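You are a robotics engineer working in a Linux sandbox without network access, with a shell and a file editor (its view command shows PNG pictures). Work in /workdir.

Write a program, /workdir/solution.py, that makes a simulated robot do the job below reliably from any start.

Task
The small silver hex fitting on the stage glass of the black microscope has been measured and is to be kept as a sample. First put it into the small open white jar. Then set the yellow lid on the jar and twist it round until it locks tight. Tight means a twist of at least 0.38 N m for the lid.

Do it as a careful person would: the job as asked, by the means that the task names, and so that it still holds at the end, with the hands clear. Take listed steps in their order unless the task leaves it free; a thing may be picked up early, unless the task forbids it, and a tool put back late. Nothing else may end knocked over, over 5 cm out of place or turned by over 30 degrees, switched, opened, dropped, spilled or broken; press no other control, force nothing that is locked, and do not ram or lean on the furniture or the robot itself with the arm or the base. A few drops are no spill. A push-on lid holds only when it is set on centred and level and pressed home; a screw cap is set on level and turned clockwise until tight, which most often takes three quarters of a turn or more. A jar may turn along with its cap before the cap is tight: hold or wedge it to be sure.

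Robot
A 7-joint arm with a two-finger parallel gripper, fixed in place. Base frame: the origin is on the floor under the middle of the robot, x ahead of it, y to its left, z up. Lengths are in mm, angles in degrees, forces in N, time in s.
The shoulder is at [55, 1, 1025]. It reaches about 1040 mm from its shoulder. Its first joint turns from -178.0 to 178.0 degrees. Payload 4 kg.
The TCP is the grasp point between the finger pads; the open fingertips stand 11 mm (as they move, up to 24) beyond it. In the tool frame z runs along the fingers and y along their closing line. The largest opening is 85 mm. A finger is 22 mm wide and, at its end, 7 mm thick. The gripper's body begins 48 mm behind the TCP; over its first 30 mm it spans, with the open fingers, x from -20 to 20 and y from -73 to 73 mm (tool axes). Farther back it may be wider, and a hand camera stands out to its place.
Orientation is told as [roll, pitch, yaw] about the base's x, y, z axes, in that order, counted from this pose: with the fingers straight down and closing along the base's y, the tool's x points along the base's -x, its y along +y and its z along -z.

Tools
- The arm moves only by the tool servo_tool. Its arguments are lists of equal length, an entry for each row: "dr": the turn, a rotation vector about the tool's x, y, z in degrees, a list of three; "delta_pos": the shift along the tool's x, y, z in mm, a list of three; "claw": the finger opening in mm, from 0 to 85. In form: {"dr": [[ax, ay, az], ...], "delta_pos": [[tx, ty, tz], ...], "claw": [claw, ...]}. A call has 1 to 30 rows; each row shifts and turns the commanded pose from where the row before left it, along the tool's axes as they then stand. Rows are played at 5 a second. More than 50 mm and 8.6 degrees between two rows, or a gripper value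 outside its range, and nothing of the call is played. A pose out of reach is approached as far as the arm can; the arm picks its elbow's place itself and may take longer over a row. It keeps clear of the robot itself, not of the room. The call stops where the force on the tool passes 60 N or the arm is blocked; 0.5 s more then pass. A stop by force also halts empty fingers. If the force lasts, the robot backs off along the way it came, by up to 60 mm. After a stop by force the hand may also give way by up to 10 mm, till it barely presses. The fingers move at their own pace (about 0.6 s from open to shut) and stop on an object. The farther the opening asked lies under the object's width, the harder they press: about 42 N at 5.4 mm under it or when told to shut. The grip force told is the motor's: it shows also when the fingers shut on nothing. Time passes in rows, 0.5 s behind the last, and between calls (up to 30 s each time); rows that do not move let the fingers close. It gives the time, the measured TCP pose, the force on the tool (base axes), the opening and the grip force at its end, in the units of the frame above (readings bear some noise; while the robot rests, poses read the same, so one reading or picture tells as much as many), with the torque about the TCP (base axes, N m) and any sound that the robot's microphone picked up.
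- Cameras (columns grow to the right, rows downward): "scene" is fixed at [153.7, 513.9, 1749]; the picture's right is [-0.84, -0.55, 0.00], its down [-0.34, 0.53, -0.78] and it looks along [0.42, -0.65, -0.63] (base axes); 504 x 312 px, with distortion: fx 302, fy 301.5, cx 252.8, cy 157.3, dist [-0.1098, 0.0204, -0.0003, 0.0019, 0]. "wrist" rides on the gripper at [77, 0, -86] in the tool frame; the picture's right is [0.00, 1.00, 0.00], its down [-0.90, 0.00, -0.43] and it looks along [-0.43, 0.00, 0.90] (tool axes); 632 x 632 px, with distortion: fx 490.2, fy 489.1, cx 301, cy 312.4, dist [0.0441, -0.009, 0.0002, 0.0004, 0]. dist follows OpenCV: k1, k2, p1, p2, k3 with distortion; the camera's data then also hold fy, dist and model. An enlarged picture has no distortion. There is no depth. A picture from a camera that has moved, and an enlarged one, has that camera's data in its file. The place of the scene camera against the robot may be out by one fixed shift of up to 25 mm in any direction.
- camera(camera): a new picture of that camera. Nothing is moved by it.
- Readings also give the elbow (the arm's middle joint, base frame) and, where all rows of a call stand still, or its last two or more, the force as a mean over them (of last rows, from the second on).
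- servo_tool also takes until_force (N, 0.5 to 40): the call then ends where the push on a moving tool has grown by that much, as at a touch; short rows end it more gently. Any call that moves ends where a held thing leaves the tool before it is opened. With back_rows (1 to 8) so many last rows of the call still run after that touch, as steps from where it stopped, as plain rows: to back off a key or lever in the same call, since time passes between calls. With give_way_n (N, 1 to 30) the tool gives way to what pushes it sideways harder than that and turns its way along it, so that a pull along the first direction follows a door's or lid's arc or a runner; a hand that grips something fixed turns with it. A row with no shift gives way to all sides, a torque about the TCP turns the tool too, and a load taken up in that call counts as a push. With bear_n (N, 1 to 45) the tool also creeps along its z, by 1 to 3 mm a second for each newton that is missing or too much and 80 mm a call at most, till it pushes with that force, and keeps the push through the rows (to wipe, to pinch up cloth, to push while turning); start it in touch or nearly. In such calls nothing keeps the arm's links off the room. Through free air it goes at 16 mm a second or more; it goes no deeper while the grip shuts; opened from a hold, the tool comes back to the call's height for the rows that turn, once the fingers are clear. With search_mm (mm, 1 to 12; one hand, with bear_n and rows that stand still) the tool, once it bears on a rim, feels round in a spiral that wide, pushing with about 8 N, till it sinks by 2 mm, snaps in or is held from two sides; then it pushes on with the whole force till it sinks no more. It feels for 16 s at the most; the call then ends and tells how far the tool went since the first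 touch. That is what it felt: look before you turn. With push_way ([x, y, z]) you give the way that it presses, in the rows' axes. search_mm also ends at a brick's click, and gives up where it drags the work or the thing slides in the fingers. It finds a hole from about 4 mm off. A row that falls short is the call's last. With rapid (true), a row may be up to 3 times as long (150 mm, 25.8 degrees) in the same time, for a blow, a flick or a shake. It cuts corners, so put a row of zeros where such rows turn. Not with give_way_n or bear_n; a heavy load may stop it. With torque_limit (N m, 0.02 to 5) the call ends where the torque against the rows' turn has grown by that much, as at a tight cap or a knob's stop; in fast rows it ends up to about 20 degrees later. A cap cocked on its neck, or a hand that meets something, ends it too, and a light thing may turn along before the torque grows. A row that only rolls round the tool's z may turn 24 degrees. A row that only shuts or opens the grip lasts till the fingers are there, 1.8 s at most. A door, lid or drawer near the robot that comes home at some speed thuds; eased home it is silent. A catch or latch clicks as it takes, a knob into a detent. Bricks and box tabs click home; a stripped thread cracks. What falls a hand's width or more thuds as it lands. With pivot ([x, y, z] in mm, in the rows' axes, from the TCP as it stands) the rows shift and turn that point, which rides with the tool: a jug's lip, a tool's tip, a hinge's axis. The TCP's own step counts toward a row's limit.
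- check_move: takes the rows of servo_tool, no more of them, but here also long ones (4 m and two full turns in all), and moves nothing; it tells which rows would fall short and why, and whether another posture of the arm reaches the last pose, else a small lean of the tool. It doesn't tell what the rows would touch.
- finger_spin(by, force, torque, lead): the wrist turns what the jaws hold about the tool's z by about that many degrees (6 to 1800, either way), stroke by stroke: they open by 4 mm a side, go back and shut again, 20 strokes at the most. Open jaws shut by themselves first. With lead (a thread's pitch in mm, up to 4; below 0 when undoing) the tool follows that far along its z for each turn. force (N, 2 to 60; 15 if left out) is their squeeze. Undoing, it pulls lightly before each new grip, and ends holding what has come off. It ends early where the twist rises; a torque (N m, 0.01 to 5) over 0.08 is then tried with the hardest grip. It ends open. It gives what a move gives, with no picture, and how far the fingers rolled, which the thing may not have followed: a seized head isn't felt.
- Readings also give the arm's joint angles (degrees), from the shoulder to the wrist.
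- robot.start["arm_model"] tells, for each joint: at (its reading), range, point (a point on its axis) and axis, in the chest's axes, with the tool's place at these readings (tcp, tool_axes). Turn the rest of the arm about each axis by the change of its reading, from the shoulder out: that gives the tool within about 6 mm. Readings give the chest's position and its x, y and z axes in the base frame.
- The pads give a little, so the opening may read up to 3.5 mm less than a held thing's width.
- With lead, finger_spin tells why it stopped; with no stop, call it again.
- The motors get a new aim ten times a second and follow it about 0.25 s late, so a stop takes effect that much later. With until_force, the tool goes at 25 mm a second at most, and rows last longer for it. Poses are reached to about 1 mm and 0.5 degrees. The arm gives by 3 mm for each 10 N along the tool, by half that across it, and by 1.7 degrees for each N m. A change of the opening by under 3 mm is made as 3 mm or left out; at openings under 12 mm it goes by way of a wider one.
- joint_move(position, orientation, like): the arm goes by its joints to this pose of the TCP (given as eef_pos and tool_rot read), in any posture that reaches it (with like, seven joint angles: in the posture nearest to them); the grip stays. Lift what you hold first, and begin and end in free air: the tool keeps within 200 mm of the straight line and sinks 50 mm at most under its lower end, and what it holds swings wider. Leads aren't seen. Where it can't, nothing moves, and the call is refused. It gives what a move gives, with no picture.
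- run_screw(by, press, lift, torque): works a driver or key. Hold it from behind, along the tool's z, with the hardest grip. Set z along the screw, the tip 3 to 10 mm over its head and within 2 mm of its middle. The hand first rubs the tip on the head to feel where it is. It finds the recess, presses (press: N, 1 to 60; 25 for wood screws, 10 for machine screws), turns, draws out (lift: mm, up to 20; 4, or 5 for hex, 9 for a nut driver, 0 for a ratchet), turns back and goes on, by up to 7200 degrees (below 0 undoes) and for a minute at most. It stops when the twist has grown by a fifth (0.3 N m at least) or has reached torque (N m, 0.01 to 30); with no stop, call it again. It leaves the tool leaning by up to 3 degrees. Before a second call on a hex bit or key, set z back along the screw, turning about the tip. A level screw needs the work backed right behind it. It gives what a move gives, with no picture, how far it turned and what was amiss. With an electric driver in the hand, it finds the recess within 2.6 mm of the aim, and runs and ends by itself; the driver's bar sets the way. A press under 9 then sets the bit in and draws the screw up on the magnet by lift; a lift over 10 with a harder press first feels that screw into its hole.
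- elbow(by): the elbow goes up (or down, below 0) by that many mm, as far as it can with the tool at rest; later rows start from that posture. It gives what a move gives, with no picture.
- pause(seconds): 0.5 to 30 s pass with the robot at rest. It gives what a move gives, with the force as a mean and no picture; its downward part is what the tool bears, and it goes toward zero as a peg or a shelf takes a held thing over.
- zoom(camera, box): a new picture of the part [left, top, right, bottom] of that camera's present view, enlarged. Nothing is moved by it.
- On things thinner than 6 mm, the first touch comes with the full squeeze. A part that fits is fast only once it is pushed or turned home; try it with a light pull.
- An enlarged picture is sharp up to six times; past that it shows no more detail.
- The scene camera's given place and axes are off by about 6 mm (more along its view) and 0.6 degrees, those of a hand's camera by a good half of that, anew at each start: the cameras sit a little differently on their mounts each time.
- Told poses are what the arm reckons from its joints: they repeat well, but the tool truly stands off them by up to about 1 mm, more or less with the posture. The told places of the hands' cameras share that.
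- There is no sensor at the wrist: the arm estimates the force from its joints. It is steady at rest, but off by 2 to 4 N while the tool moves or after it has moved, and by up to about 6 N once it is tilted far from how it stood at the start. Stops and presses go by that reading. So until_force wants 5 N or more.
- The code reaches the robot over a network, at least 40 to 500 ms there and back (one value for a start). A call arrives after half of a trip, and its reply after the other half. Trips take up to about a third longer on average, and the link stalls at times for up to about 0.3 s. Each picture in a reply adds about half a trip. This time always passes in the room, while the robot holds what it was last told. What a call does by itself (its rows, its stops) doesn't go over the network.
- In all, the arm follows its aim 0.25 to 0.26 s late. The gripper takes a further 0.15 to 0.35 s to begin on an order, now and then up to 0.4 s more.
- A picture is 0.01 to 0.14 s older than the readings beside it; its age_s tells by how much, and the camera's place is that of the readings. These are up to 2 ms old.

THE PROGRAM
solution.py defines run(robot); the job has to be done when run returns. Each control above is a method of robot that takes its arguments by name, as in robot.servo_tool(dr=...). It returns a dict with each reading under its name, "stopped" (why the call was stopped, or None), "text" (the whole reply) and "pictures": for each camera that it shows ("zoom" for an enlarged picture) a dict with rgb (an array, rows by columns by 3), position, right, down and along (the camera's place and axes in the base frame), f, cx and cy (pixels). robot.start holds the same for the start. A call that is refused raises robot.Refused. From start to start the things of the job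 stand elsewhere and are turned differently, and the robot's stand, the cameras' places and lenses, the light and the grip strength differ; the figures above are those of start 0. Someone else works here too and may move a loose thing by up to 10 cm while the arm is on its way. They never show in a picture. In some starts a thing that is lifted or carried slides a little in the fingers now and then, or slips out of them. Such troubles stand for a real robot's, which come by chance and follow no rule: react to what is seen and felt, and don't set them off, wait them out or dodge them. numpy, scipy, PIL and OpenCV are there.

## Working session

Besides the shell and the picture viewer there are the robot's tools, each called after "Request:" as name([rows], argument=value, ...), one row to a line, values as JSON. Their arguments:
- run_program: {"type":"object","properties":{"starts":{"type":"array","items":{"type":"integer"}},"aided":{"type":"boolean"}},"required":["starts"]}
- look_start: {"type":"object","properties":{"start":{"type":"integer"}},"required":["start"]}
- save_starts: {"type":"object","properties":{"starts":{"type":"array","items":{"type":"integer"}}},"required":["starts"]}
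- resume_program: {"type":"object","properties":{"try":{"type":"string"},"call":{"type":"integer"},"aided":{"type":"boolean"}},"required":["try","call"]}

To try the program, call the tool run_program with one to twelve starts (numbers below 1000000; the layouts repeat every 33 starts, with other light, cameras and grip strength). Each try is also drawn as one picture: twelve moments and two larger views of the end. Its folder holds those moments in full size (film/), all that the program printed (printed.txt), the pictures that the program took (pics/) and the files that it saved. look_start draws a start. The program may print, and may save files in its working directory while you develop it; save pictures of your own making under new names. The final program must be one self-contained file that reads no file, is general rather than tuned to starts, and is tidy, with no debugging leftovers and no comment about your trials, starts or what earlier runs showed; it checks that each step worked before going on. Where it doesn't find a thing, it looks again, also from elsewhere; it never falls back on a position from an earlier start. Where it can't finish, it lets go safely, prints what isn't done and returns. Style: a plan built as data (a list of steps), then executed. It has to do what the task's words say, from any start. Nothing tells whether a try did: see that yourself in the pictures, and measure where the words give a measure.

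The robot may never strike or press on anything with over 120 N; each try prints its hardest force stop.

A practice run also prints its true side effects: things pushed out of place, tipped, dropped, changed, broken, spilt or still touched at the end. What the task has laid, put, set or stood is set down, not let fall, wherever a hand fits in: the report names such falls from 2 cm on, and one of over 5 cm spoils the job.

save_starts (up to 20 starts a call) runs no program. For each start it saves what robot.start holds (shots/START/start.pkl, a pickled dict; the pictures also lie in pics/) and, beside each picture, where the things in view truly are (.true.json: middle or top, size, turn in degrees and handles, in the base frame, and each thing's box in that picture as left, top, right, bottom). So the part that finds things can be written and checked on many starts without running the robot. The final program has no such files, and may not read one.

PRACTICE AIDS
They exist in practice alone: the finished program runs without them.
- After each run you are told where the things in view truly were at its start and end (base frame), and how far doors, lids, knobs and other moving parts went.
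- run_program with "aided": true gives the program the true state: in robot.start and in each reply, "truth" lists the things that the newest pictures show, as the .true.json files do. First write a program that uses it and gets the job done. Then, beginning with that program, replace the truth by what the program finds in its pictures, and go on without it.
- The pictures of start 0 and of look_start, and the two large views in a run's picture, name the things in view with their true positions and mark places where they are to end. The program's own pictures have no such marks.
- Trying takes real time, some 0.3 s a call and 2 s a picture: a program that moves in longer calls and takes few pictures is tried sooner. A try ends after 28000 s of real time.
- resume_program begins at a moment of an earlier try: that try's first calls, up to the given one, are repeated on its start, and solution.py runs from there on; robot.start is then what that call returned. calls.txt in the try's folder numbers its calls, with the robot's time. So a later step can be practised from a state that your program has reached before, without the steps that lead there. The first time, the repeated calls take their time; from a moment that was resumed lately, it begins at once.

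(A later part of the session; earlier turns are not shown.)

```bash
cd /workdir; ls . src dev; wc -l src/*; cat src/a_geom.py src/b_arm.py
```

```text
.:
dev
pics
runs
shots
solution.py
src
start0
tab.py

dev:
acc.py
acc2.py
acc3.py
base.py
comp.py
e1.py
e10.py
e11.py
e12.py
e13.py
e14.py
e15.py
e16.py
e17.py
e18.py
e2.py
e3.py
e4.py
e5.py
e6.py
e7.py
e8.py
e9.py
ed.py
g.sh
harness.py
l.sh
lay.py
lay2.py
lay3.py
lay4.py
lay5.py
lay6.py
lay7.py
lay8.py
lay9.py
layouts.pkl
lg.sh
lib.py
lp.py
lp2.py
lp3.py
lp4.py
lp5.py
lp6.py
lp7.py
m1.py
m2.py
m3.py
m4.py
m5.py
m6.py
m7.py
mk.sh
mock.py
mos.py
mv.py
pv.py
res.py
sites.pkl
sites2.pkl
slide.py
src_v1
src_v2
src_v3
state.py
stop.py
sum.py
t1.py
v1.py
v2.py
v3.py
v4.py
v5.py
v6.py
v7.py
x1.py
x10.py
x11.py
x12.py
x13.py
x14.py
x2.py
x3.py
x4.py
x5.py
x6.py
x7.py
x8.py
x9.py

src:
a_geom.py
b_arm.py
c_view.py
d_job.py
  234 src/a_geom.py
  138 src/b_arm.py
  332 src/c_view.py
  620 src/d_job.py
 1324 total
"""Put the hex fitting from the microscope's stage glass into the jar and screw the yellow lid on tight.

Lengths are in mm, angles in degrees and forces in N. Everything is found with the cameras. One hand cannot
hold the jar and turn the lid, so for the last twist the jar is wedged between the counter and the front of
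the microscope's base, and afterwards it is put back where it stood.
"""
import contextlib
import functools
import itertools
from collections import Counter, namedtuple

import cv2
import numpy as np
from scipy.ndimage import map_coordinates
from scipy.optimize import least_squares
from scipy.sparse.csgraph import dijkstra
from scipy.spatial.transform import Rotation

# The workplace and the things, heights above the floor.
COUNTER_Z = 914.0
CLUTTER_Z = COUNTER_Z + 65        # nothing loose on the counter is taller
GLASS_Z, GLASS_HALF = 1140.0, 75.0
BASE_FRONT = -140.0               # from the lens axis to the front of the microscope's base
COUNTER_EDGE = -264.0             # from the lens axis to the counter's front edge
JAR_R, NECK_R, MOUTH_R, RIM_Z = 28.0, 21.0, 18.0, COUNTER_Z + 58
LID_R, LID_H, CAPPED_Z = 23.5, 15.0, COUNTER_Z + 62
HEX_R, HEX_H, STUB_R, BORE_R, FITTING_H = 15.0, 11.0, 10.0, 4.7, 30.0
COUNTER_SPOTS = [(-110, 400), (-110, 620), (-140, 260), (90, 420), (-140, 820)]     # in the microscope's frame

# The robot.
MAST, MAST_R = (-50.0, 185.0), 36.0           # the post behind the arm
ARM_R = 80.0
CAMERA, CAMERA_AIM = np.array([77.0, 0.0, -86.0]), np.array([-0.43, 0.0, 0.90])
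FINGERTIP = 23.6                  # beyond the TCP when the fingers are shut
GIVE = 0.4                        # about how far the arm gives, mm for each N

# How things are handled.
GRIP_ON_STUB = 28.0               # above the fitting's foot
GRIP_BEYOND = 17.0                # the fitting sits this far beyond the TCP
SINK = 9.0                        # the fitting's foot is at least this deep in the jar's mouth when the fingers open
LID_GRIP_Z, CAP_GRIP_Z = COUNTER_Z + 22, COUNTER_Z + 69
JAR_GRIP_Z, LIFT = COUNTER_Z + 56.5, 12.0
STEEP, FLAT = 30.0, 70.0          # the hand's tilts for carrying the jar: before the base, and under the stage
BEFORE_BASE, BESIDE_BASE = 180.0, 220.0
WEDGE_Y, LANE_X, LANE_Y = 47.0, -206.0, 420.0       # between the dial and the feed screw, and the free way there
THREAD, THREAD_PUSH = 400.0, 14.0             # a turn and a push that run the lid down its thread
EDGE_SIDE = 64.0                  # where the fingers bear on the lid's edge, from straight opposite the base
EDGE_SLOPE, EDGE_STROKE = 40.0, 14.0          # how their tips slope there, and how far they may drive the edge
EDGE_FORCE = np.array([-33.0, 13.0, 40.0])    # on the hand at the end of a twist, in the microscope's frame
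TIGHT = 0.38                      # N m
ATTEMPTS = 6

# The microscope and its surroundings in its own frame: x toward the wall, y to the left.
BOXES = np.array([
    (-118, 118, -210, 210, 1080, 1140),       # stage
    (-124, 124, -124, 124, 1005, 1080),       # cross slide
    (-140, 295, -178, 178, 914, 1008),        # base
    (-216, -118, -92, -34, 1032, 1092),       # feed screw
    (-168, -137, 96, 126, 963, 993),          # lamp dial
    (35, 155, -48, 48, 1310, 1900),           # head
    (148, 285, -75, 75, 1005, 1900),          # column
    (-150, 330, -900, -215, 914, 1200),       # readout
    (60, 330, -900, -150, 1200, 1900),        # monitor
    (300, 900, -2000, 2000, 0, 3000),         # wall
], float)
POSTS = [(42.0, 1260.0, 1293.0), (35.0, 1290.0, 1900.0)]     # ring light and lens: radius, bottom, top

UP = np.array([0.0, 0.0, 1.0])
TOOL_AT_ZERO = np.diag([-1.0, 1.0, -1.0])
Pose = namedtuple("Pose", "p R")
Hold = namedtuple("Hold", "name gap hand thing")


class Setback(Exception):
    """A step did not work this time."""


def unit(v):
    return np.asarray(v, float) / np.linalg.norm(v)


def wrap(degrees, period=360.0):
    return (degrees + period / 2) % period - period / 2


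def toward(heading):
    return np.array([np.cos(np.radians(heading)), np.sin(np.radians(heading)), 0.0])


def bearing(v):
    return float(np.degrees(np.arctan2(v[1], v[0])))


def angle(cosine):
    return float(np.degrees(np.arccos(np.clip(cosine, -1, 1))))


def at(p, z):
    return np.array([p[0], p[1], z], float)


def at_level(places, z):
    flat = places.reshape(-1, 2)
    return np.column_stack([flat, np.full(len(flat), z)])


def apart(p, q):
    return float(np.hypot(p[0] - q[0], p[1] - q[1]))


def turned(degrees):
    """The matrix of a rotation vector."""
    return Rotation.from_rotvec(degrees, degrees=True).as_matrix()


def turn_between(R0, R1):
    """The rotation vector from R0 to R1 in the axes of R0."""
    return Rotation.from_matrix(R0.T @ R1).as_rotvec(degrees=True)


def tool(heading, tilt=0.0):
    """Tool axes with the fingers raised by tilt toward the heading, closing level, the camera on top."""
    ahead, s, c = toward(heading), np.sin(np.radians(tilt)), np.cos(np.radians(tilt))
    x, z = ahead * c + UP * s, ahead * s - UP * c
    return np.column_stack([x, np.cross(z, x), z])


def heading_of(R):
    return bearing(np.cross(UP, R[:, 1]))


def tilt_of(R):
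    return angle(-R[2, 2])


def shifted(pose, by):
    return Pose(pose.p + by, pose.R)


def between(a, b, step, degrees):
    """Evenly spaced poses on the straight way from a (left out) to b."""
    turn = turn_between(a.R, b.R)
    n = int(max(1, np.ceil(np.linalg.norm(b.p - a.p) / step), np.ceil(np.linalg.norm(turn) / degrees)))
    return [Pose(a.p + (b.p - a.p) * k / n, a.R @ turned(turn * k / n)) for k in range(1, n + 1)]


def moved_with(hand, then, thing):
    """Where a thing is that lay so when the hand, which has held it since, was at the pose then."""
    turn = hand.R @ then.R.T
    return Pose(hand.p + turn @ (thing.p - then.p), turn @ thing.R)


def standing(hand, thing, place):
    """The pose of the hand that stands the thing in it upright at this place."""
    turn = Rotation.align_vectors([UP], [thing.R[:, 2]])[0].as_matrix()
    return Pose(place + turn @ (hand.p - thing.p), turn @ hand.R)


def circle(radius, n=48):
    a = np.linspace(0, 2 * np.pi, n, endpoint=False)
    return radius * np.column_stack([np.cos(a), np.sin(a), np.zeros(n)])


def cheapest_chain(costs, passable):
    """The cheapest chain of passable links from the first node to the last, without the first; or None."""
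    passable = functools.cache(passable)
    while True:
        _, before = dijkstra(costs, indices=0, return_predecessors=True)
        chain = [len(costs) - 1]
        while before[chain[0]] >= 0:
            chain.insert(0, before[chain[0]])
        if len(chain) == 1:
            return None
        links = list(zip(chain, chain[1:]))
        blocked = next((link for link in links[-1:] + links if not passable(*link)), None)
        if blocked is None:
            return chain[1:]
        costs[blocked] = np.inf


def box_edges(*spans):
    axes = [np.linspace(lo, hi, int(abs(hi - lo) / 12) + 2) for lo, hi in spans]
    return [p for p in itertools.product(*axes) if sum(v in span for v, span in zip(p, spans)) >= 2]


def finger_parts(opening):
    """Points on the edges of each finger's pad and links, in the tool frame."""
    half, tip = opening / 2, 24 - opening ** 2 / 560
    parts = [((-11, 11), (half, half + 9), (tip - 40, tip)),
             ((-14, 14), (half + 3, half + 26), (tip - 62, tip - 36)),
             ((-18, 18), (half / 2 + 12, half / 2 + 52), (-80, tip - 62))]
    return [np.array(box_edges(*part)) * (1, side, 1) for part in parts for side in (-1, 1)]


@functools.cache
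def hand_points(opening):
    """Points on the outside of the hand, its camera and the wrist, in the tool frame; with no opening, no fingers."""
    camera = [(x, y, z) for x, z in ((77, -115), (88, -109), (99, -103), (93, -93), (87, -84), (66, -95))
              for y in (-14, 0, 14)]
    housings = box_edges((-55, -32), (-20, 20), (-122, -85)) + box_edges((35, 81), (-51, 51), (-167, -140))
    wrist = [circle(38 if z > -250 else 48, 16) + z * UP for z in range(-350, -70, 25)]
    return np.vstack([camera, housings] + wrist + (finger_parts(opening) if opening else []))


class Site:
    """The microscope's frame and the room that it leaves."""

    def __init__(self, centre, yaw):
        self.origin, self.yaw, self.axes = at(centre, 0), yaw, turned(UP * yaw)

    def local(self, points):
        return (points - self.origin) @ self.axes

    def point(self, x, y, z):
        return self.origin + self.axes @ (x, y, z)

    def distance(self, points):
        """How far each point is from the microscope and the mast."""
        p = self.local(points)
        out = np.maximum(BOXES[:, 0::2] - p[..., None, :], p[..., None, :] - BOXES[:, 1::2])
        gaps = [np.linalg.norm(np.maximum(out, 0), axis=-1).min(-1),
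                np.linalg.norm(points[..., :2] - MAST, axis=-1) - MAST_R]
        r, z = np.hypot(p[..., 0], p[..., 1]), p[..., 2]
        gaps += [np.hypot(np.maximum(r - radius, 0), z - np.clip(z, lo, hi)) for radius, lo, hi in POSTS]
        return np.min(gaps, axis=0)

    def clearance(self, poses, opening, floor=-np.inf, jar=None):
        """For each of these poses, the gap between the hand and the microscope, a floor or the jar."""
        points = np.array([pose.p + hand_points(opening) @ pose.R.T for pose in poses])
        gaps = [self.distance(points), points[..., 2] - floor]
        if jar is not None:
            beside = np.linalg.norm((points - jar)[..., :2], axis=-1) - JAR_R
            gaps.append(np.hypot(np.maximum(beside, 0), np.maximum(points[..., 2] - CAPPED_Z, 0)))
        return np.min(gaps, axis=(0, 2))


class Kinematics:
    """The arm's geometry, from the model that the robot tells."""

    def __init__(self, start):
        model, chest = start["arm_model"], np.array(start["chest position"])
        self.angles, self.limits = np.array(model["at"]), np.array(model["range"], float)
        self.points = np.array(model["point"]) + chest
        self.axes = np.array([unit(axis) for axis in model["axis"]])
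        self.tcp = Pose(np.array(model["tcp"]) + chest, np.array(model["tool_axes"]).T)
        self.shoulder = at(self.points[0], self.points[1][2])
        self.upper_arm = float(np.linalg.norm(self.points[3] - self.points[1]))
        self.forearm = float(np.linalg.norm(self.points[5] - self.points[3]))
        self.hand_length = float((self.tcp.p - self.points[5]) @ self.tcp.R[:, 2])

    def pose(self, joints):
        R, shift = np.eye(3), np.zeros(3)
        for turn, point in zip(turned(self.axes * (joints - self.angles)[:, None]), self.points):
            shift, R = shift + R @ (point - turn @ point), R @ turn
        return Pose(R @ self.tcp.p + shift, R @ self.tcp.R)

    def wrist(self, pose):
        return pose.p - self.hand_length * pose.R[:, 2] - self.shoulder

    def posture(self, pose):
        """The joint angles that reach the pose with the wrist bent forward and the elbow up, or aside from the mast."""
        wrist, upper, fore = self.wrist(pose), self.upper_arm, self.forearm
        reach, ahead = min(np.linalg.norm(wrist), upper + fore - 1), bearing(wrist)
        rise = angle((reach ** 2 + upper ** 2 - fore ** 2) / (2 * upper * reach))
        aside = turned(unit(wrist) * np.clip(1.5 * (ahead - 70), 0, 50))
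        elbow = aside @ turned(toward(ahead - 90) * rise) @ unit(wrist) * upper
        swing = ahead + wrap(bearing(elbow) - ahead, 180)
        lean = np.degrees(np.arctan2(elbow @ toward(swing), elbow[2]))
        R = turned(UP * swing) @ turned((0, lean, 0))
        forearm = R.T @ unit(wrist - elbow)
        twist, bend = bearing(forearm), angle(forearm[2])
        hand = (R @ turned(UP * twist) @ turned((0, bend, 0))).T @ pose.R
        return np.array([swing, lean, -twist, bend, -bearing(hand[:, 2]), angle(hand[2, 2]), bearing(hand[2])])

    def links(self, joints):
        """Points along the upper arm and the forearm."""
        R = turned(UP * joints[0]) @ turned((0, joints[1], 0))
        elbow = self.shoulder + self.upper_arm * R[:, 2]
        wrist = elbow + self.forearm * (R @ turned(-UP * joints[2]) @ turned((0, joints[3], 0)))[:, 2]
        return np.vstack([np.linspace(self.shoulder, elbow, 6), np.linspace(elbow, wrist, 9)])

    def ease(self, pose):
        """Up to 1 where the arm holds this pose freely; below 0 where it is stretched, folded or locked straight."""
        wrist, joints = self.wrist(pose), self.posture(pose)
        slack = self.upper_arm + self.forearm - np.linalg.norm(wrist)
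        spare = np.minimum(joints - self.limits[:, 0], self.limits[:, 1] - joints).min()
        return min(1, (slack - 8) / 70, (np.hypot(*wrist[:2]) - 90) / 90, (joints[5] - 10) / 25, (spare - 3) / 12)


class Arm:
    """Moves of the tool to poses in the base frame."""

    def __init__(self, robot):
        self.robot, self.reading, self.claw = robot, robot.start, 85.0
        self.kinematics = Kinematics(robot.start)

    @property
    def pose(self):
        turn = Rotation.from_euler("xyz", self.reading["tool_rot"], degrees=True).as_matrix()
        return Pose(np.array(self.reading["eef_pos"], float), turn @ TOOL_AT_ZERO)

    @property
    def joints(self):
        return np.array(self.reading["joint angles"], float)

    @property
    def force(self):
        return np.array(self.reading.get("mean force", self.reading["wrist_force"]), float)

    @property
    def torque(self):
        return np.array(self.reading["ft_torque"], float)

    @property
    def gap(self):
        return self.reading["finger_gap"]

    def rows(self, poses):
        pairs = list(zip([self.pose] + poses, poses))
        return {"dr": [turn_between(a.R, b.R).tolist() for a, b in pairs],
                "delta_pos": [(a.R.T @ (b.p - a.p)).tolist() for a, b in pairs],
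                "claw": [float(self.claw)] * len(pairs)}

    def play(self, poses, **options):
        """Play one row for each pose; tells why the arm stopped early, or None."""
        rows = self.rows(poses)
        for first in range(0, len(poses), 30):
            self.reading = self.robot.servo_tool(**{k: v[first:first + 30] for k, v in rows.items()}, **options)
            if self.reading["stopped"]:
                return self.reading["stopped"]
        return None

    def move(self, *goals, step=30.0, **options):
        """Go straight from goal to goal; it is a setback not to arrive."""
        poses = []
        for a, b in zip((self.pose,) + goals, goals):
            poses += between(a, b, step, 7.0) + [b]
        stopped = self.play(poses[:-1], **options)
        if stopped or np.linalg.norm(self.pose.p - goals[-1].p) > 8:
            raise Setback(f"the arm did not get there ({stopped or 'out of reach'})")

    def settle(self, goal, **options):
        """Go to the goal, and once more if much error is left."""
        self.move(goal, **options)
        if np.linalg.norm(self.pose.p - goal.p) > 1.2 or np.linalg.norm(turn_between(self.pose.R, goal.R)) > 1:
            self.move(goal, **options)

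    def feel(self, by, force=6.0):
        """Creep along this shift; tells whether something was touched."""
        return bool(self.play(between(self.pose, shifted(self.pose, by), 2.0, 7.0), until_force=force))

    def grip(self, opening):
        if opening != self.claw:
            self.claw = opening
            self.play([self.pose])

    def rest(self):
        self.play([self.pose] * 2)

    def unload(self):
        """Give way to what the tool presses on, so that nothing springs when the fingers open."""
        for _ in range(3):
            if np.linalg.norm(self.force) > 6:
                self.play(between(self.pose, shifted(self.pose, self.force * GIVE), 4.0, 7.0))

    def swing(self, pose):
        """Go by the joints to the pose."""
        angles = Rotation.from_matrix(pose.R @ TOOL_AT_ZERO).as_euler("xyz", degrees=True)
        self.reading = self.robot.joint_move(position=pose.p.tolist(), orientation=angles.tolist(),
                                             like=self.kinematics.posture(pose).tolist())
        if self.reading["stopped"]:
            raise Setback(f"the arm did not get there ({self.reading['stopped']})")
```

```bash
cd /workdir; cat src/c_view.py
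```

```text
class View:
    """A picture and its camera. For the wrist camera, mount is its error in the tool frame: shift and turn."""

    def __init__(self, picture, hand=None, gap=None, mount=np.zeros(6)):
        self.picture, self.hand, self.gap = picture, hand, gap
        self.focal = np.array([picture["f"], picture.get("fy", picture["f"])])
        self.middle = np.array([picture["cx"], picture["cy"]])
        self.lens = np.array(picture.get("dist", np.zeros(5)), float)
        self.remount(mount)
        rgb = picture["rgb"].astype(np.float32)
        self.light = np.log(rgb.mean(2) + 10)
        yellow = np.log((rgb[..., 1] + 10) / (rgb[..., 2] + 10))
        self.yellow = yellow - np.median(yellow)
        self.hidden = np.zeros(self.light.shape, np.float32)
        if hand is not None:
            for part in finger_parts(gap):
                outline = cv2.convexHull(self.project(hand.p + part @ hand.R.T).clip(-3000, 3000).astype(np.int32))
                cv2.fillConvexPoly(self.hidden, outline, np.nan)

    def remount(self, mount):
        self.position = np.array(self.picture["position"], float)
        self.axes = np.column_stack([self.picture[name] for name in ("right", "down", "along")])
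        if self.hand is not None:
            self.position = self.position + self.hand.R @ mount[:3]
            self.axes = turned(self.hand.R @ mount[3:]) @ self.axes

    def project(self, points):
        ray = (points - self.position) @ self.axes
        x, y = np.moveaxis(np.clip(ray[..., :2] / np.maximum(ray[..., 2:], 1e-3), -9, 9), -1, 0)
        k1, k2, p1, p2, _ = self.lens
        r2 = np.minimum(x * x + y * y, 1.6)
        gain = 1 + k1 * r2 + k2 * r2 * r2
        bent = np.stack([x * gain + 2 * p1 * x * y + p2 * (r2 + 2 * x * x),
                         y * gain + 2 * p2 * x * y + p1 * (r2 + 2 * y * y)], -1)
        return self.middle + self.focal * bent

    def on_level(self, pixels, z):
        """Where the rays of these pixels meet the level z."""
        flat = ((np.asarray(pixels, float) - self.middle) / self.focal).reshape(-1, 1, 2)
        flat = cv2.undistortPoints(flat, np.eye(3), self.lens)[:, 0]
        rays = np.column_stack([flat, np.ones(len(flat))]) @ self.axes.T
        return self.position + rays * (z - self.position[2]) / rays[:, 2:]

    def sample(self, image, points):
        """The image's values at these points of the room; NaN where they are out of sight."""
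        u, v = np.moveaxis(self.project(points), -1, 0)
        return map_coordinates(image + self.hidden, [v, u], order=1, cval=np.nan)


def average(values, least=0.5):
    """The mean along the last axis of what is in sight; NaN where too little of it is."""
    seen = np.isfinite(values)
    mean = np.where(seen, values, 0).sum(-1) / np.maximum(seen.sum(-1), 1)
    return np.where(seen.mean(-1) >= least, mean, np.nan)


def grid(centre, spans, steps):
    axes = [c + np.arange(-span, span + step / 2, step) for c, span, step in zip(centre, spans, steps)]
    return np.stack(np.meshgrid(*axes, indexing="ij"), -1)


def search(score, centre, spans, steps, refinements=0):
    """The best place on a grid, then on ever finer ones round it, and its score."""
    steps = np.array(steps, float)
    for _ in range(refinements + 1):
        places = grid(centre, spans, steps).reshape(-1, len(steps))
        scores = np.concatenate([score(places[k:k + 4000]) for k in range(0, len(places), 4000)])
        scores = np.nan_to_num(scores, nan=-9.0)
        centre, spans, steps = places[scores.argmax()], steps, steps / 3
    return centre, float(scores.max())


def placed(shape, places):
    """Copies of a shape's points at places (x, y) or (x, y, yaw)."""
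    yaw = np.radians(places[:, 2:3]) if places.shape[1] > 2 else np.zeros((len(places), 1))
    c, s, (x, y, z) = np.cos(yaw), np.sin(yaw), shape.T
    return np.stack([places[:, :1] + c * x - s * y, places[:, 1:2] + s * x + c * y, z + 0 * c], -1)


def square(half, z, count):
    along = np.linspace(-0.85, 0.85, count) * GLASS_HALF
    return np.array([p for a in along for side in (-half, half) for p in ((a, side, z), (side, a, z))])


def find_glass(view, shoulder):
    """The microscope's frame, from the light square of glass on the black stage; or None."""
    pane = at_level(grid((0, 0), (55, 55), (27.5, 27.5)), GLASS_Z)
    wings = at_level(grid((0, 0), (100, 195), (20, 15)), GLASS_Z)
    wings = wings[abs(wings[:, 1]) > 125]

    def light(shape, places):
        return view.sample(view.light, placed(shape, places))

    def contrast(places):
        glass, black = light(pane, places), light(square(97, GLASS_Z, 6), places)
        spread = sum(average(abs(part - average(part)[:, None])) for part in (glass, black))
        return average(glass, 0.7) - average(black, 0.7) - 1.5 * spread

    def edges(width):
        inside, outside = square(GLASS_HALF - width, GLASS_Z, 12), square(GLASS_HALF + width, GLASS_Z, 12)
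        return lambda places: average(np.clip(light(inside, places) - light(outside, places), -0.6, 0.6), 0.8)

    place, score = search(contrast, (*shoulder[:2], 0), (1000, 1000, 30), (20, 20, 30))
    place, _ = search(edges(8), place, (28, 28, 45), (4, 4, 3))
    place, sharpness = search(edges(2.5), place, (8, 8, 4), (1.6, 1.6, 1), 2)
    view.debug = (score, sharpness)
    if score < 0.25 or sharpness < 0.33:
        return None
    ahead = bearing(at(place, 0) - shoulder)
    ways = np.array([(*place[:2], ahead + wrap(place[2] + turn - ahead, 180)) for turn in (0, 90)])
    tone = np.nanmedian(light(square(97, GLASS_Z, 6), ways))
    unlike_stage = np.nan_to_num(average(np.minimum(abs(light(wings, ways) - tone), 0.7), 0.2), nan=0.3)
    view.debug += tuple(unlike_stage)
    way = ways[np.argmin(unlike_stage + 0.004 * abs(ways[:, 2] - ahead))]
    return Site(way[:2], way[2])


def find_jar(view, near, reach):
    """The middle of the open jar's rim, from the white rim, the dark mouth and the orange band; or None."""
    facing = bearing(view.position - near)
    front = circle(1.0, 24)[np.cos(np.radians(np.arange(24) * 15 - facing)) > 0.2]

    def ring(image, radius, places, count=24):
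        return view.sample(image, placed(circle(radius, count) + UP * RIM_Z, places))

    def looks(places):
        mouth = average(ring(view.light, 19.5, places)) - average(ring(view.light, 11, places, 8))
        band = average(view.sample(view.yellow, placed(front * 22.5 + UP * (RIM_Z - 14), places)))
        band = band - average(ring(view.yellow, 16, places, 8))
        return np.minimum(mouth, 2.5 * band)

    def rim(places):
        top = ring(view.light, 19.5, places, 60)
        return average(np.clip(2 * top - ring(view.light, 17.3, places, 60) - ring(view.light, 21.7, places, 60),
                               -0.8, 0.8), 0.3)

    place, score = search(looks, near[:2], (reach, reach), (2.5, 2.5))
    place, sharpness = search(rim, place, (5, 5), (0.8, 0.8), 2)
    view.debug = (score, sharpness)
    return at(place, RIM_Z) if score > 0.4 and sharpness > 0.25 else None


def lid_outline(view, middles, axis, width):
    """How sharply yellow ends at the outline of a lid with this axis, for each of these middles."""
    across = unit(np.cross(axis, view.axes[:, 0]))
    out = circle(1.0, 48) @ np.array([across, np.cross(axis, across), axis])
    facing = out @ (view.position - middles.mean(0)) > LID_R
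    edge = middles[:, None] + np.where(facing, -LID_H / 2, LID_H / 2)[:, None] * axis
    inside, outside = (view.sample(view.yellow, edge + out * (LID_R + d)) for d in (-width, width))
    return average(np.clip(inside - outside, -0.7, 0.7), 0.35)


def find_lid(view, near, reach, top):
    """The middle of the lid, lying level with its top at this height; or None."""
    def disc(places):
        inside = view.sample(view.yellow, placed(np.vstack([circle(17, 8), circle(7, 3)]) + UP * top, places))
        return average(np.minimum(inside, 0.8), 0.7)

    def outline(width):
        return lambda places: lid_outline(view, at_level(places, top - LID_H / 2), UP, width)

    place, yellow = search(disc, near[:2], (reach, reach), (5, 5))
    place, _ = search(outline(4), place, (20, 20), (2, 2))
    place, sharpness = search(outline(1.2), place, (4, 4), (0.8, 0.8), 2)
    view.debug = (yellow, sharpness)
    return at(place, top - LID_H / 2) if yellow > 0.5 and sharpness > 0.2 else None


def fitting_edges(axes, sight):
    """Points on the edges of a fitting with these axes that are seen from this direction, and the ways across
    the edges; the points are counted from the middle of its foot."""
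    sight = axes.T @ unit(sight)
    corners, side = circle(HEX_R, 6), unit(np.cross(UP, sight) + 1e-6) * STUB_R
    lines = [(corners[k - 1] + z * UP, corners[k] + z * UP) for k in range(6) for z in (0, HEX_H)]
    lines += [(corner, corner + HEX_H * UP) for corner in corners]
    lines += [(s * side + z * UP, s * side + (z + 9) * UP) for s in (-1, 1) for z in (HEX_H, HEX_H + 9)]
    points = [a + (b - a) * t for a, b in lines for t in (0.2, 0.4, 0.6, 0.8)]
    along = [b - a for a, b in lines for _ in range(4)]
    for radius, z, count in ((STUB_R - 0.3, FITTING_H, 24), (BORE_R, FITTING_H, 12), (STUB_R, HEX_H, 20),
                             (BORE_R, 0, 12)):
        points += list(circle(radius, count) + z * UP)
        along += list(np.cross(UP, circle(1, count)))
    points, across = np.array(points), np.cross(along, sight)
    ray = points[:, None] + np.arange(1, 36)[:, None] * sight
    flats = (ray @ (circle(1, 12)[1::2]).T).max(-1)
    radius, z = np.hypot(ray[..., 0], ray[..., 1]), ray[..., 2]
    solid = (z > 0.2) & ((flats < 12.7) & (z < HEX_H - 0.2) | (radius < STUB_R - 0.5) & (z < FITTING_H - 0.2))
    seen = ~solid.any(1)
    across = across / np.maximum(np.linalg.norm(across, axis=1, keepdims=True), 1e-6)
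    return points[seen] @ axes.T, across[seen] @ axes.T


def fitting_outline(view, feet, axes, width):
    """How sharp the picture is along the edges of a fitting with these axes, for each of these feet."""
    points, across = fitting_edges(axes, view.position - feet.mean(0))
    one, other = (view.sample(view.light, feet[:, None] + points + d * across) for d in (-width, width))
    return average(np.minimum(abs(one - other), 0.4), 0.4)


def fit_fitting(view, axes, foot, plane, reach, step, width, spins, refinements=0):
    """The best score and pose of a fitting, shifted from this foot in a plane and spun about its own axis."""
    fits = []
    for spin in spins:
        spun = axes @ turned(UP * spin)
        shift, score = search(lambda shifts: fitting_outline(view, foot + shifts @ plane, spun, width),
                              (0, 0), (reach, reach), (step, step), refinements)
        fits.append((score, Pose(foot + shift @ plane, spun)))
    return max(fits, key=lambda fit: fit[0])


def find_standing_fitting(view, near, reach):
    """The pose of the fitting's foot, standing on the level of near; or None."""
    level = np.eye(3)[:2]
    _, pose = fit_fitting(view, np.eye(3), near, level, reach, 2.0, 1.6, (0, 30))
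    score, pose = fit_fitting(view, np.eye(3), pose.p, level, 4, 0.8, 0.8, range(0, 60, 10), 1)
    view.debug = (score,)
    return pose if score > 0.15 else None


def find_held_fitting(view, expected):
    """The pose of the fitting between the fingers, where it may have slid or swung from the expected one."""
    hand, grip = view.hand, expected.p + expected.R[:, 2] * GRIP_ON_STUB
    plane, fits = hand.R[:, [0, 2]].T, []
    for swing in range(-30, 31, 5):
        axes = turned(hand.R[:, 1] * swing) @ expected.R
        for reach in (2, 10):
            score, pose = fit_fitting(view, axes, grip - axes[:, 2] * GRIP_ON_STUB, plane, reach, 1.0, 0.9, (0,))
            fits.append((score - 0.002 * abs(swing) - 0.003 * np.linalg.norm(pose.p - expected.p), pose))
    pose = max(fits, key=lambda fit: fit[0])[1]
    score, pose = fit_fitting(view, pose.R, pose.p, plane, 1.5, 0.5, 0.6, (-10, -5, 0, 5, 10))
    view.debug = (score,)
    return pose if score > 0.12 else None


def find_held_lid(view, expected):
    """The pose of the lid's middle between the fingers, where it may have slid or swung; or None."""
    plane, fits = view.hand.R[:, [0, 2]].T, []
    for swing in range(-24, 25, 2):
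        axes = turned(view.hand.R[:, 1] * swing) @ expected.R

        def outline(width):
            return lambda shifts: lid_outline(view, expected.p + shifts @ plane, axes[:, 2], width)

        shift, _ = search(outline(1.5), (0, 0), (12, 12), (1, 1))
        shift, score = search(outline(0.6), shift, (2, 2), (0.4, 0.4))
        fits.append((score - 0.01 * abs(swing) - 0.01 * np.linalg.norm(shift),
                     Pose(expected.p + shift @ plane, axes)))
    score, pose = max(fits, key=lambda fit: fit[0])
    view.debug = (score,)
    return pose if score > 0.2 else None


def jar_shows(view, rim):
    """Whether the jar's orange band shows where it would be with its rim there."""
    front = np.array([toward(bearing(view.position - rim) + a) for a in range(-40, 41, 5)])
    band = max(average(view.sample(view.yellow, rim + front * 22.5 - UP * drop), 0.2) for drop in range(10, 19))
    view.debug = (band,)
    return band > 0.3


def jar_is_filled(view, rim):
    """Whether something shows through the jar's mouth, against its plain floor."""
    floor = at_level(grid(rim[:2], (20, 20), (1, 1)), COUNTER_Z + 4)
    mouth = floor + (view.position - floor) * (RIM_Z - floor[0, 2]) / (view.position[2] - floor[0, 2])
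    seen = (np.hypot(*(floor - rim)[:, :2].T) < 19) & (np.hypot(*(mouth - rim)[:, :2].T) < MOUTH_R - 4)
    light = view.sample(cv2.GaussianBlur(view.light, (0, 0), 1.5), floor[seen])
    spread = np.nanpercentile(light, 97) - np.nanpercentile(light, 3) if np.isfinite(light).sum() > 100 else 0
    view.debug = (spread, seen.sum())
    return bool(spread > 0.4)


def fingertip_pixels(views):
    """The tips of the open fingers in the first view: for each, its place in the room and its pixel."""
    view, light = views[0], np.mean([view.light for view in views], axis=0)
    hand, half = view.hand, view.gap / 2
    edges = ([((10.4, half + y, 10.4), (1, 0, 1)) for y in (1.5, 2.5, 3.5, 4.5, 5.5)]
             + [((x, half, 11), (0, -1, 0)) for x in (-6, -3, 0, 3, 6)]
             + [((-11, half, z), (0, -1, 0)) for z in (-6, -2, 2)])
    for side in (-1, 1):
        points, outward = np.moveaxis(np.array(edges) * (1, side, 1) @ hand.R.T, 1, 0)

        def contrast(shifts):
            middle = hand.p + points + (shifts @ hand.R.T[:2])[:, None]
            outside, inside = (map_coordinates(light, view.project(middle + d * outward).T[::-1], order=1)
                               for d in (0.4, -0.4))
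            return np.clip(outside - inside, -0.9, 0.9).mean(0)

        shift, _ = search(contrast, (0, 0), (10, 10), (0.4, 0.4), 2)
        tip = hand.p + points.mean(0)
        yield tip, view.project(tip + shift @ hand.R.T[:2])


def mount_error(views, centre):
    """The wrist camera's error on its mount, from the fingertips and from how the counter's grain shifts
    between the views; or None."""
    spots = grid(centre[:2], (200, 200), (1, 1))
    ground = at_level(spots, COUNTER_Z).reshape(*spots.shape[:2], 3)
    maps = [view.sample(view.light - cv2.GaussianBlur(view.light, (0, 0), 12), ground) for view in views]
    pairs = []
    for (i, first), (j, second) in itertools.combinations(enumerate(maps), 2):
        ours, theirs = [], []
        for r, c in itertools.product(range(32, 370, 24), repeat=2):
            patch, field = first[r - 16:r + 17, c - 16:c + 17], second[r - 30:r + 31, c - 30:c + 31]
            if np.isnan(patch).any() or np.isnan(field).any():
                continue
            match = cv2.matchTemplate(field, patch, cv2.TM_CCOEFF_NORMED)
            a, b = np.unravel_index(match.argmax(), match.shape)
            if match[a, b] > 0.7 and 0 < a < 28 and 0 < b < 28:
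                shift = [(lo - hi) / (2 * (lo + hi - 2 * peak)) for lo, peak, hi in
                         (match[a - 1:a + 2, b], match[a, b - 1:b + 2])]
                ours.append(ground[r, c])
                theirs.append(ground[r, c] + (a - 14 + shift[0], b - 14 + shift[1], 0))
        if len(ours) >= 8:
            pairs.append((views[i], views[i].project(np.array(ours)), views[j], views[j].project(np.array(theirs))))

    def misfit(mount):
        for view in views:
            view.remount(mount)
        gaps = np.concatenate([(a.on_level(u, COUNTER_Z) - b.on_level(v, COUNTER_Z))[:, :2].ravel()
                               for a, u, b, v in pairs])
        fingers = [3 * (views[0].project(tip) - pixel) for tip, pixel in tips]
        return np.concatenate([np.tanh(gaps / 3) * 3 * np.sqrt(1600 / len(gaps)), *fingers,
                               mount * (0.5, 0.5, 0.5, 4, 4, 4)])

    if len(pairs) < 3:
        return None
    tips = list(fingertip_pixels(views))
    fit = least_squares(misfit, np.zeros(6), x_scale=(1, 1, 1, 0.2, 0.2, 0.2))
    views[0].debug = (len(pairs), len(fit.fun), np.median(abs(fit.fun)), *fit.fun[-10:-6] / 3)
    return fit.x if np.median(abs(misfit(fit.x))) < 1.0 else None
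```

```bash
cd /workdir; sed -n 1,330p src/d_job.py
```

```text
def hand_at(point, heading, tilt, beyond):
    """The pose that has this point between the fingers, so far beyond the TCP."""
    R = tool(heading, tilt)
    return Pose(point - beyond * R[:, 2], R)


def drawn_back(pose, back, up=0.0):
    return shifted(pose, UP * up - toward(heading_of(pose.R)) * back)


def withdrawn(pose, back, up=0.0):
    return shifted(pose, UP * up - pose.R[:, 2] * back)


class Rover:
    """Gets the hand about the microscope, and looks."""

    def __init__(self, robot):
        self.robot, self.arm = robot, Arm(robot)
        self.kinematics = self.arm.kinematics
        self.site, self.mount = None, np.zeros(6)

    def look(self):
        self.arm.rest()
        return View(self.robot.camera(camera="wrist")["pictures"]["wrist"], self.arm.pose, self.arm.gap, self.mount)

    def azimuth(self, point):
        return bearing(point - self.kinematics.shoulder)

    def gaps(self, poses, opening, floor, jar=None, postures=None):
        """For each of these poses, the room that is left round the hand and the arm."""
        postures = map(self.kinematics.posture, poses) if postures is None else postures
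        arm = self.site.distance(np.array([self.kinematics.links(joints) for joints in postures])).min(1) - ARM_R
        return np.minimum(self.site.clearance(poses, opening, floor, jar), arm)

    def merit(self, poses, opening, floor=-np.inf, jar=None):
        """Up to 1 where these poses are easy for the arm and leave room round it; below 0 where they fail."""
        ease = min(map(self.kinematics.ease, poses))
        return ease if ease < 0 else min(ease, (self.gaps(poses, opening, floor, jar).min() - 3) / 17)

    def best(self, plans, opening, floor=-np.inf, jar=None):
        """The best of these plans, each a cost and a list of poses."""
        rated = [(self.merit(poses, opening, floor, jar), cost, poses) for cost, poses in plans]
        rated = [(merit - cost, poses) for merit, cost, poses in rated if merit > 0]
        if not rated:
            raise Setback("there is no room for the hand")
        return max(rated, key=lambda plan: plan[0])[1]

    def vantage(self, target, distance, aside=0, tilt=20):
        """A pose that aims the camera at the target, from about this side and tilt."""
        plans = []
        for turn, lean in itertools.product(range(-60, 61, 15), range(-20, 31, 10)):
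            R = tool(self.azimuth(target) + aside + turn, tilt + lean)
            pose = Pose(target - R @ (CAMERA + distance * CAMERA_AIM), R)
            plans.append((0.004 * abs(turn) + 0.012 * abs(lean), [pose]))
        return self.best(plans, 85, CLUTTER_Z + 15)[0]

    def hub(self, azimuth, tilt=55):
        """A pose near the robot and high up, clear of the mast, and of the microscope wherever that stands."""
        wrist, R = at(self.kinematics.shoulder + toward(max(azimuth, -10)) * 100, 1450), tool(azimuth, tilt)
        return Pose(wrist + self.kinematics.hand_length * R[:, 2], R)

    def is_clear(self, poses, postures):
        """Whether the arm has room on this way; near its ends, about as much as there will do."""
        gaps = self.gaps(poses, round(self.arm.gap), CLUTTER_Z, postures=postures)
        gone = np.linspace(0, np.linalg.norm(poses[-1].p - poses[0].p), len(poses))
        return np.all(gaps > np.minimum(25, np.minimum(gaps[0] + 0.08 * gone, gaps[-1] + 0.08 * gone[::-1]) - 3))

    def can_swing(self, start, end):
        """Whether turning the joints evenly takes the hand on a clear and fairly straight way."""
        postures = np.linspace(start, end, 25)
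        path = [self.kinematics.pose(joints) for joints in postures]
        points = np.array([pose.p for pose in path])
        line = np.linspace(points[0], points[-1], 50)
        stray = np.linalg.norm(points[:, None] - line, axis=-1).min(1).max()
        return stray < 150 and points[:, 2].min() > line[:, 2].min() - 30 and self.is_clear(path, postures)

    def can_move(self, start, end):
        """Whether the straight way between two poses is clear, and easy for the arm."""
        path = [start] + between(start, end, 20, 7)
        postures = np.array([self.kinematics.posture(pose) for pose in path])
        return (min(map(self.kinematics.ease, path[1:])) > 0 and abs(np.diff(postures[:, 3:], axis=0)).max() < 25
                and self.is_clear(path, postures))

    def waypoints(self, goal, tilts, nearest):
        """The present pose, poses in free air with these tilts and no nearer than this to the robot, and the goal."""
        ends = self.arm.pose, goal
        poses = [withdrawn(end, back, up) for end in ends for back, up in ((0, 70), (0, 200), (70, 0), (140, 50))]
        for x, y, z in itertools.product((nearest, -170, 0), (-40, 160, 340), (1070, 1240)):
            place = self.site.point(x, y, z)
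            poses += [Pose(place, tool(self.azimuth(place) + turn, tilt))
                      for tilt in tilts for turn in (-90, -45, 0, 60)]
        return [ends[0], *(pose for pose in poses if self.merit([pose], 85, CLUTTER_Z) > 0.15), goal]

    def route(self, poses, passable):
        """The cheapest way by some of these poses from the first to the last."""
        joints = np.array([self.arm.joints] + [self.kinematics.posture(pose) for pose in poses[1:]])
        points = np.array([pose.p for pose in poses])
        costs = 40 + abs(joints[:, None] - joints).max(-1) + 0.3 * np.linalg.norm(points[:, None] - points, axis=-1)
        chain = cheapest_chain(costs, lambda a, b: passable(poses[a], poses[b], joints[a], joints[b]))
        if chain is None:
            raise Setback("there is no clear way for the arm")
        return [poses[k] for k in chain]

    def go(self, goal):
        """Bring the empty hand to a pose in free air by the joints, round the microscope."""
        poses = self.waypoints(goal, (10, 50), -340)
        for pose in self.route(poses, lambda _, __, start, end: self.can_swing(start, end)):
            self.arm.swing(pose)

    def carry(self, goal):
        """Take what the hand holds to a pose in free air on straight lines, round the microscope."""
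        poses = self.waypoints(goal, (tilt_of(goal.R), 25), COUNTER_EDGE + 30)
        self.arm.move(*self.route(poses, lambda start, end, *_: self.can_move(start, end)))

    def views(self, targets, distance, tilt):
        """Pictures of one target after the other, and then of each from other sides."""
        for aside, target in itertools.product((-25, 35, -80), targets):
            try:
                self.go(self.vantage(target, distance, aside, tilt))
            except Setback:
                continue
            yield self.look(), target

    def search_counter(self, name, find, guess):
        """Look for a thing where it was last seen, then all over the counter."""
        spots = [self.site.point(x, y, COUNTER_Z) for x, y in COUNTER_SPOTS]
        for view, spot in self.views(spots if guess is None else [guess] + spots, 260, 15):
            found = find(view, spot, 220)
            if found is not None:
                return found
        raise Setback(f"the {name} is not to be seen")


def find_loose_lid(view, near, reach):
    return find_lid(view, near, reach, COUNTER_Z + LID_H)


def find_capped_jar(view, near, reach):
    lid = find_lid(view, near, reach, CAPPED_Z)
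    return None if lid is None else at(lid, RIM_Z)


class Job(Rover):
    """The steps of the job, and what is known of the things."""

    def __init__(self, robot):
        super().__init__(robot)
        self.jar = self.jar_home = self.lid = self.fitting = self.held = None
        self.filled = self.capped = self.threaded = self.tight = False

    def find_microscope(self):
        self.arm.move(Pose(at(self.arm.pose.p, max(self.arm.pose.p[2], 1200)), self.arm.pose.R))
        shoulder = self.kinematics.shoulder
        for azimuth in (-15, -55, 25, 65, -95, -35, 5, 45):
            self.arm.swing(self.hub(azimuth, 65))
            first = find_glass(self.look(), shoulder)
            if not first:
                continue
            dip = np.degrees(np.arctan2(1410 - GLASS_Z, apart(first.origin, shoulder) - 330))
            self.arm.swing(self.hub(self.azimuth(first.origin), np.clip(108 - dip, 50, 75)))
            second = find_glass(self.look(), shoulder)
            if second and apart(first.origin, second.origin) < 60:
                self.site = second
                return
        raise Setback("the microscope is not to be seen")

    def survey_counter(self):
        """Calibrate the wrist camera on the counter's grain, and find the jar and the lid."""
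        centre, views = self.site.point(*COUNTER_SPOTS[0], COUNTER_Z), []
        for distance, aside, tilt in ((390, 0, 50), (300, -60, 35), (260, 0, 0), (300, 60, 15), (300, -110, 10)):
            try:
                self.go(self.vantage(centre, distance, aside, tilt))
                views.append(self.look())
            except Setback:
                continue
        mount = mount_error(views, centre)
        if mount is None:
            raise Setback("the views of the counter do not agree")
        self.mount = mount

        def first_seen(find):
            return next((found for found in (find(view, centre, 280) for view in views[::-1]) if found is not None), None)

        self.lid, self.jar = first_seen(find_loose_lid), first_seen(find_jar)
        if self.lid is None:
            self.lid = self.search_counter("lid", find_loose_lid, None)
        if self.jar is None:
            self.jar = self.search_counter("jar", find_jar, None)

    # Holding things

    def take(self, name, thing, narrowest, widest):
        """Shut the fingers on a thing with this pose; they push it to the middle between them."""
        self.arm.grip(0)
        if not narrowest < self.arm.gap < widest:
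            raise Setback(f"the fingers did not shut on the {name}")
        across = self.arm.pose.R[:, 1]
        centred = shifted(thing, across * (across @ (self.arm.pose.p - thing.p)))
        self.held = Hold(name, self.arm.gap, self.arm.pose, centred)

    def hold(self, thing):
        self.held = self.held._replace(hand=self.arm.pose, thing=thing)

    @property
    def thing(self):
        """The pose of what the hand holds."""
        return moved_with(self.arm.pose, self.held.hand, self.held.thing)

    def release(self, opening):
        self.arm.unload()
        self.arm.grip(opening)
        self.held = None

    def free_spot(self):
        """A bare place on the counter near the hand."""
        others = [self.jar] + ([] if self.capped or self.held.name == "lid" else [self.lid])
        spots = [self.site.point(x, y, COUNTER_Z) for x in range(-190, -80, 35) for y in range(290, 440, 35)]
        return max(spots, key=lambda spot: min(110, *(apart(spot, other) for other in others))
                   - 0.05 * apart(spot, self.arm.pose.p))

    def let_go(self):
        """After a setback: set down what the hand still holds, open it and draw it clear."""
        arm = self.arm
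        arm.unload()
        arm.play([arm.pose] * 5)
        if self.held and arm.gap > self.held.gap - 6:
            if self.held.name != "jar":
                with contextlib.suppress(Setback):
                    self.carry(standing(arm.pose, self.thing, self.free_spot() + UP * 75))
            arm.feel(-UP * (self.thing.p[2] - COUNTER_Z + 10))
        if self.held:
            setattr(self, self.held.name, self.thing.p)
        self.release(min(85, arm.gap + 14))
        arm.play(between(arm.pose, withdrawn(arm.pose, 50, 10), 10, 7), until_force=15)

    # The jar

    def spot_jar(self, view):
        """Update the jar's place from a view; tells whether it stands about where it was thought to."""
        def find(view, near, reach):
            for capped in (self.capped, not self.capped) if self.filled and not self.held else (self.capped,):
                found = (find_capped_jar if capped else find_jar)(view, near, reach)
                if found is not None:
                    self.capped, self.threaded, self.tight = capped, self.threaded and capped, self.tight and capped
                    return found
            return None

        found = find(view, self.jar, 20)
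        if found is None:
            found = find(view, self.jar, 130)
        if found is None:
            self.jar = self.search_counter("jar", find, self.jar)
            return False
        shift, self.jar = apart(found, self.jar), found
        return shift < 12

    def jar_plans(self, place, heading, tilt):
        """Plans to take the jar by its top at this place, or to bring it there, from about this heading."""
        for turn in range(-180, 180, 5):
            pose = hand_at(at(place, JAR_GRIP_Z), self.site.yaw + turn, tilt, 14)
            cost = 0.004 * abs(wrap(self.site.yaw + turn - heading))
            yield cost, [withdrawn(pose, 60, 50), withdrawn(pose, 60), shifted(pose, UP * LIFT), pose]

    def room_to_hold(self, place):
        """The merit of the best steep hold on a jar at this place."""
        return max(self.merit(poses, 60) for _, poses in list(self.jar_plans(place, 0, STEEP))[::3])

    def room_to_turn(self, place):
        """The merit of turning the hand round and round above a jar at this place."""
        poses = [Pose(at(place, z), tool(self.azimuth(place) + turn))
                 for turn in range(0, 360, 30) for z in (982, 1030)]
        return min(self.merit(poses[:2], 62), (self.site.clearance(poses, 62).min() - 3) / 17)

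    def take_jar(self, tilt):
        self.arm.grip(60)
        for _ in range(4):
            heading = self.site.yaw - (60 if tilt == FLAT else 0)
            above, behind, _, grasp = self.best(self.jar_plans(self.jar, heading, tilt), 60)
            self.go(above)
            if not self.spot_jar(self.look()):
                continue
            self.arm.move(behind, until_force=10)
            if self.spot_jar(self.look()):
                break
            self.arm.move(above)
        else:
            raise Setback("the jar does not stay in its place")
        if self.capped and not self.threaded:
            raise Setback("the jar cannot be carried by its loose lid")
        if self.jar_home is None:
            self.jar_home = self.jar
        self.arm.settle(hand_at(at(self.jar, JAR_GRIP_Z), heading_of(grasp.R), tilt, 14), until_force=10)
        self.take("jar", Pose(at(self.jar, JAR_GRIP_Z), np.eye(3)), 38, 50)

    def bring_jar(self, place, tilt):
        """Carry the jar low over the counter, round the base and the cases, until it hangs just above this place."""
        start, end = self.site.local(self.jar), self.site.local(place)
        way = [(start[0], min(start[1], LANE_Y)), (end[0], min(end[1], LANE_Y))]
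        if min(start[1], end[1]) < BEFORE_BASE:
            way[1:1] = [(LANE_X, y) for _, y in way]
        poses = [shifted(self.arm.pose, UP * LIFT)]
        for spot in [self.site.point(x, y, 0) for x, y in way] + [place]:
            poses.append(self.best(self.jar_plans(spot, heading_of(poses[-1].R), tilt), 60)[2])
        self.arm.move(*poses, shifted(poses[-1], UP * (4 - LIFT)), step=20)

    def set_jar_down(self):
        if not self.arm.feel(-UP * 14):
            raise Setback("the jar did not come to stand")
        self.jar = self.thing.p
        self.release(60)
        self.arm.move(withdrawn(self.arm.pose, 60))
        self.spot_jar(self.look())
        self.arm.move(shifted(self.arm.pose, UP * 50))

    def move_jar(self, place, tilt):
        self.take_jar(tilt)
        self.bring_jar(place, tilt)
        self.set_jar_down()

    def has_room(self):
        if self.threaded:
            return self.tight or self.site.local(self.jar)[1] < BEFORE_BASE or self.room_to_hold(self.jar) > 0.2
        return self.capped and self.held is not None or self.room_to_turn(self.jar) > 0.2

    def make_room(self):
        """Stand the jar where the hand can turn above it."""
        places = [self.site.point(x, y, RIM_Z) for x in range(-190, -60, 25) for y in range(260, 420, 25)]
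```

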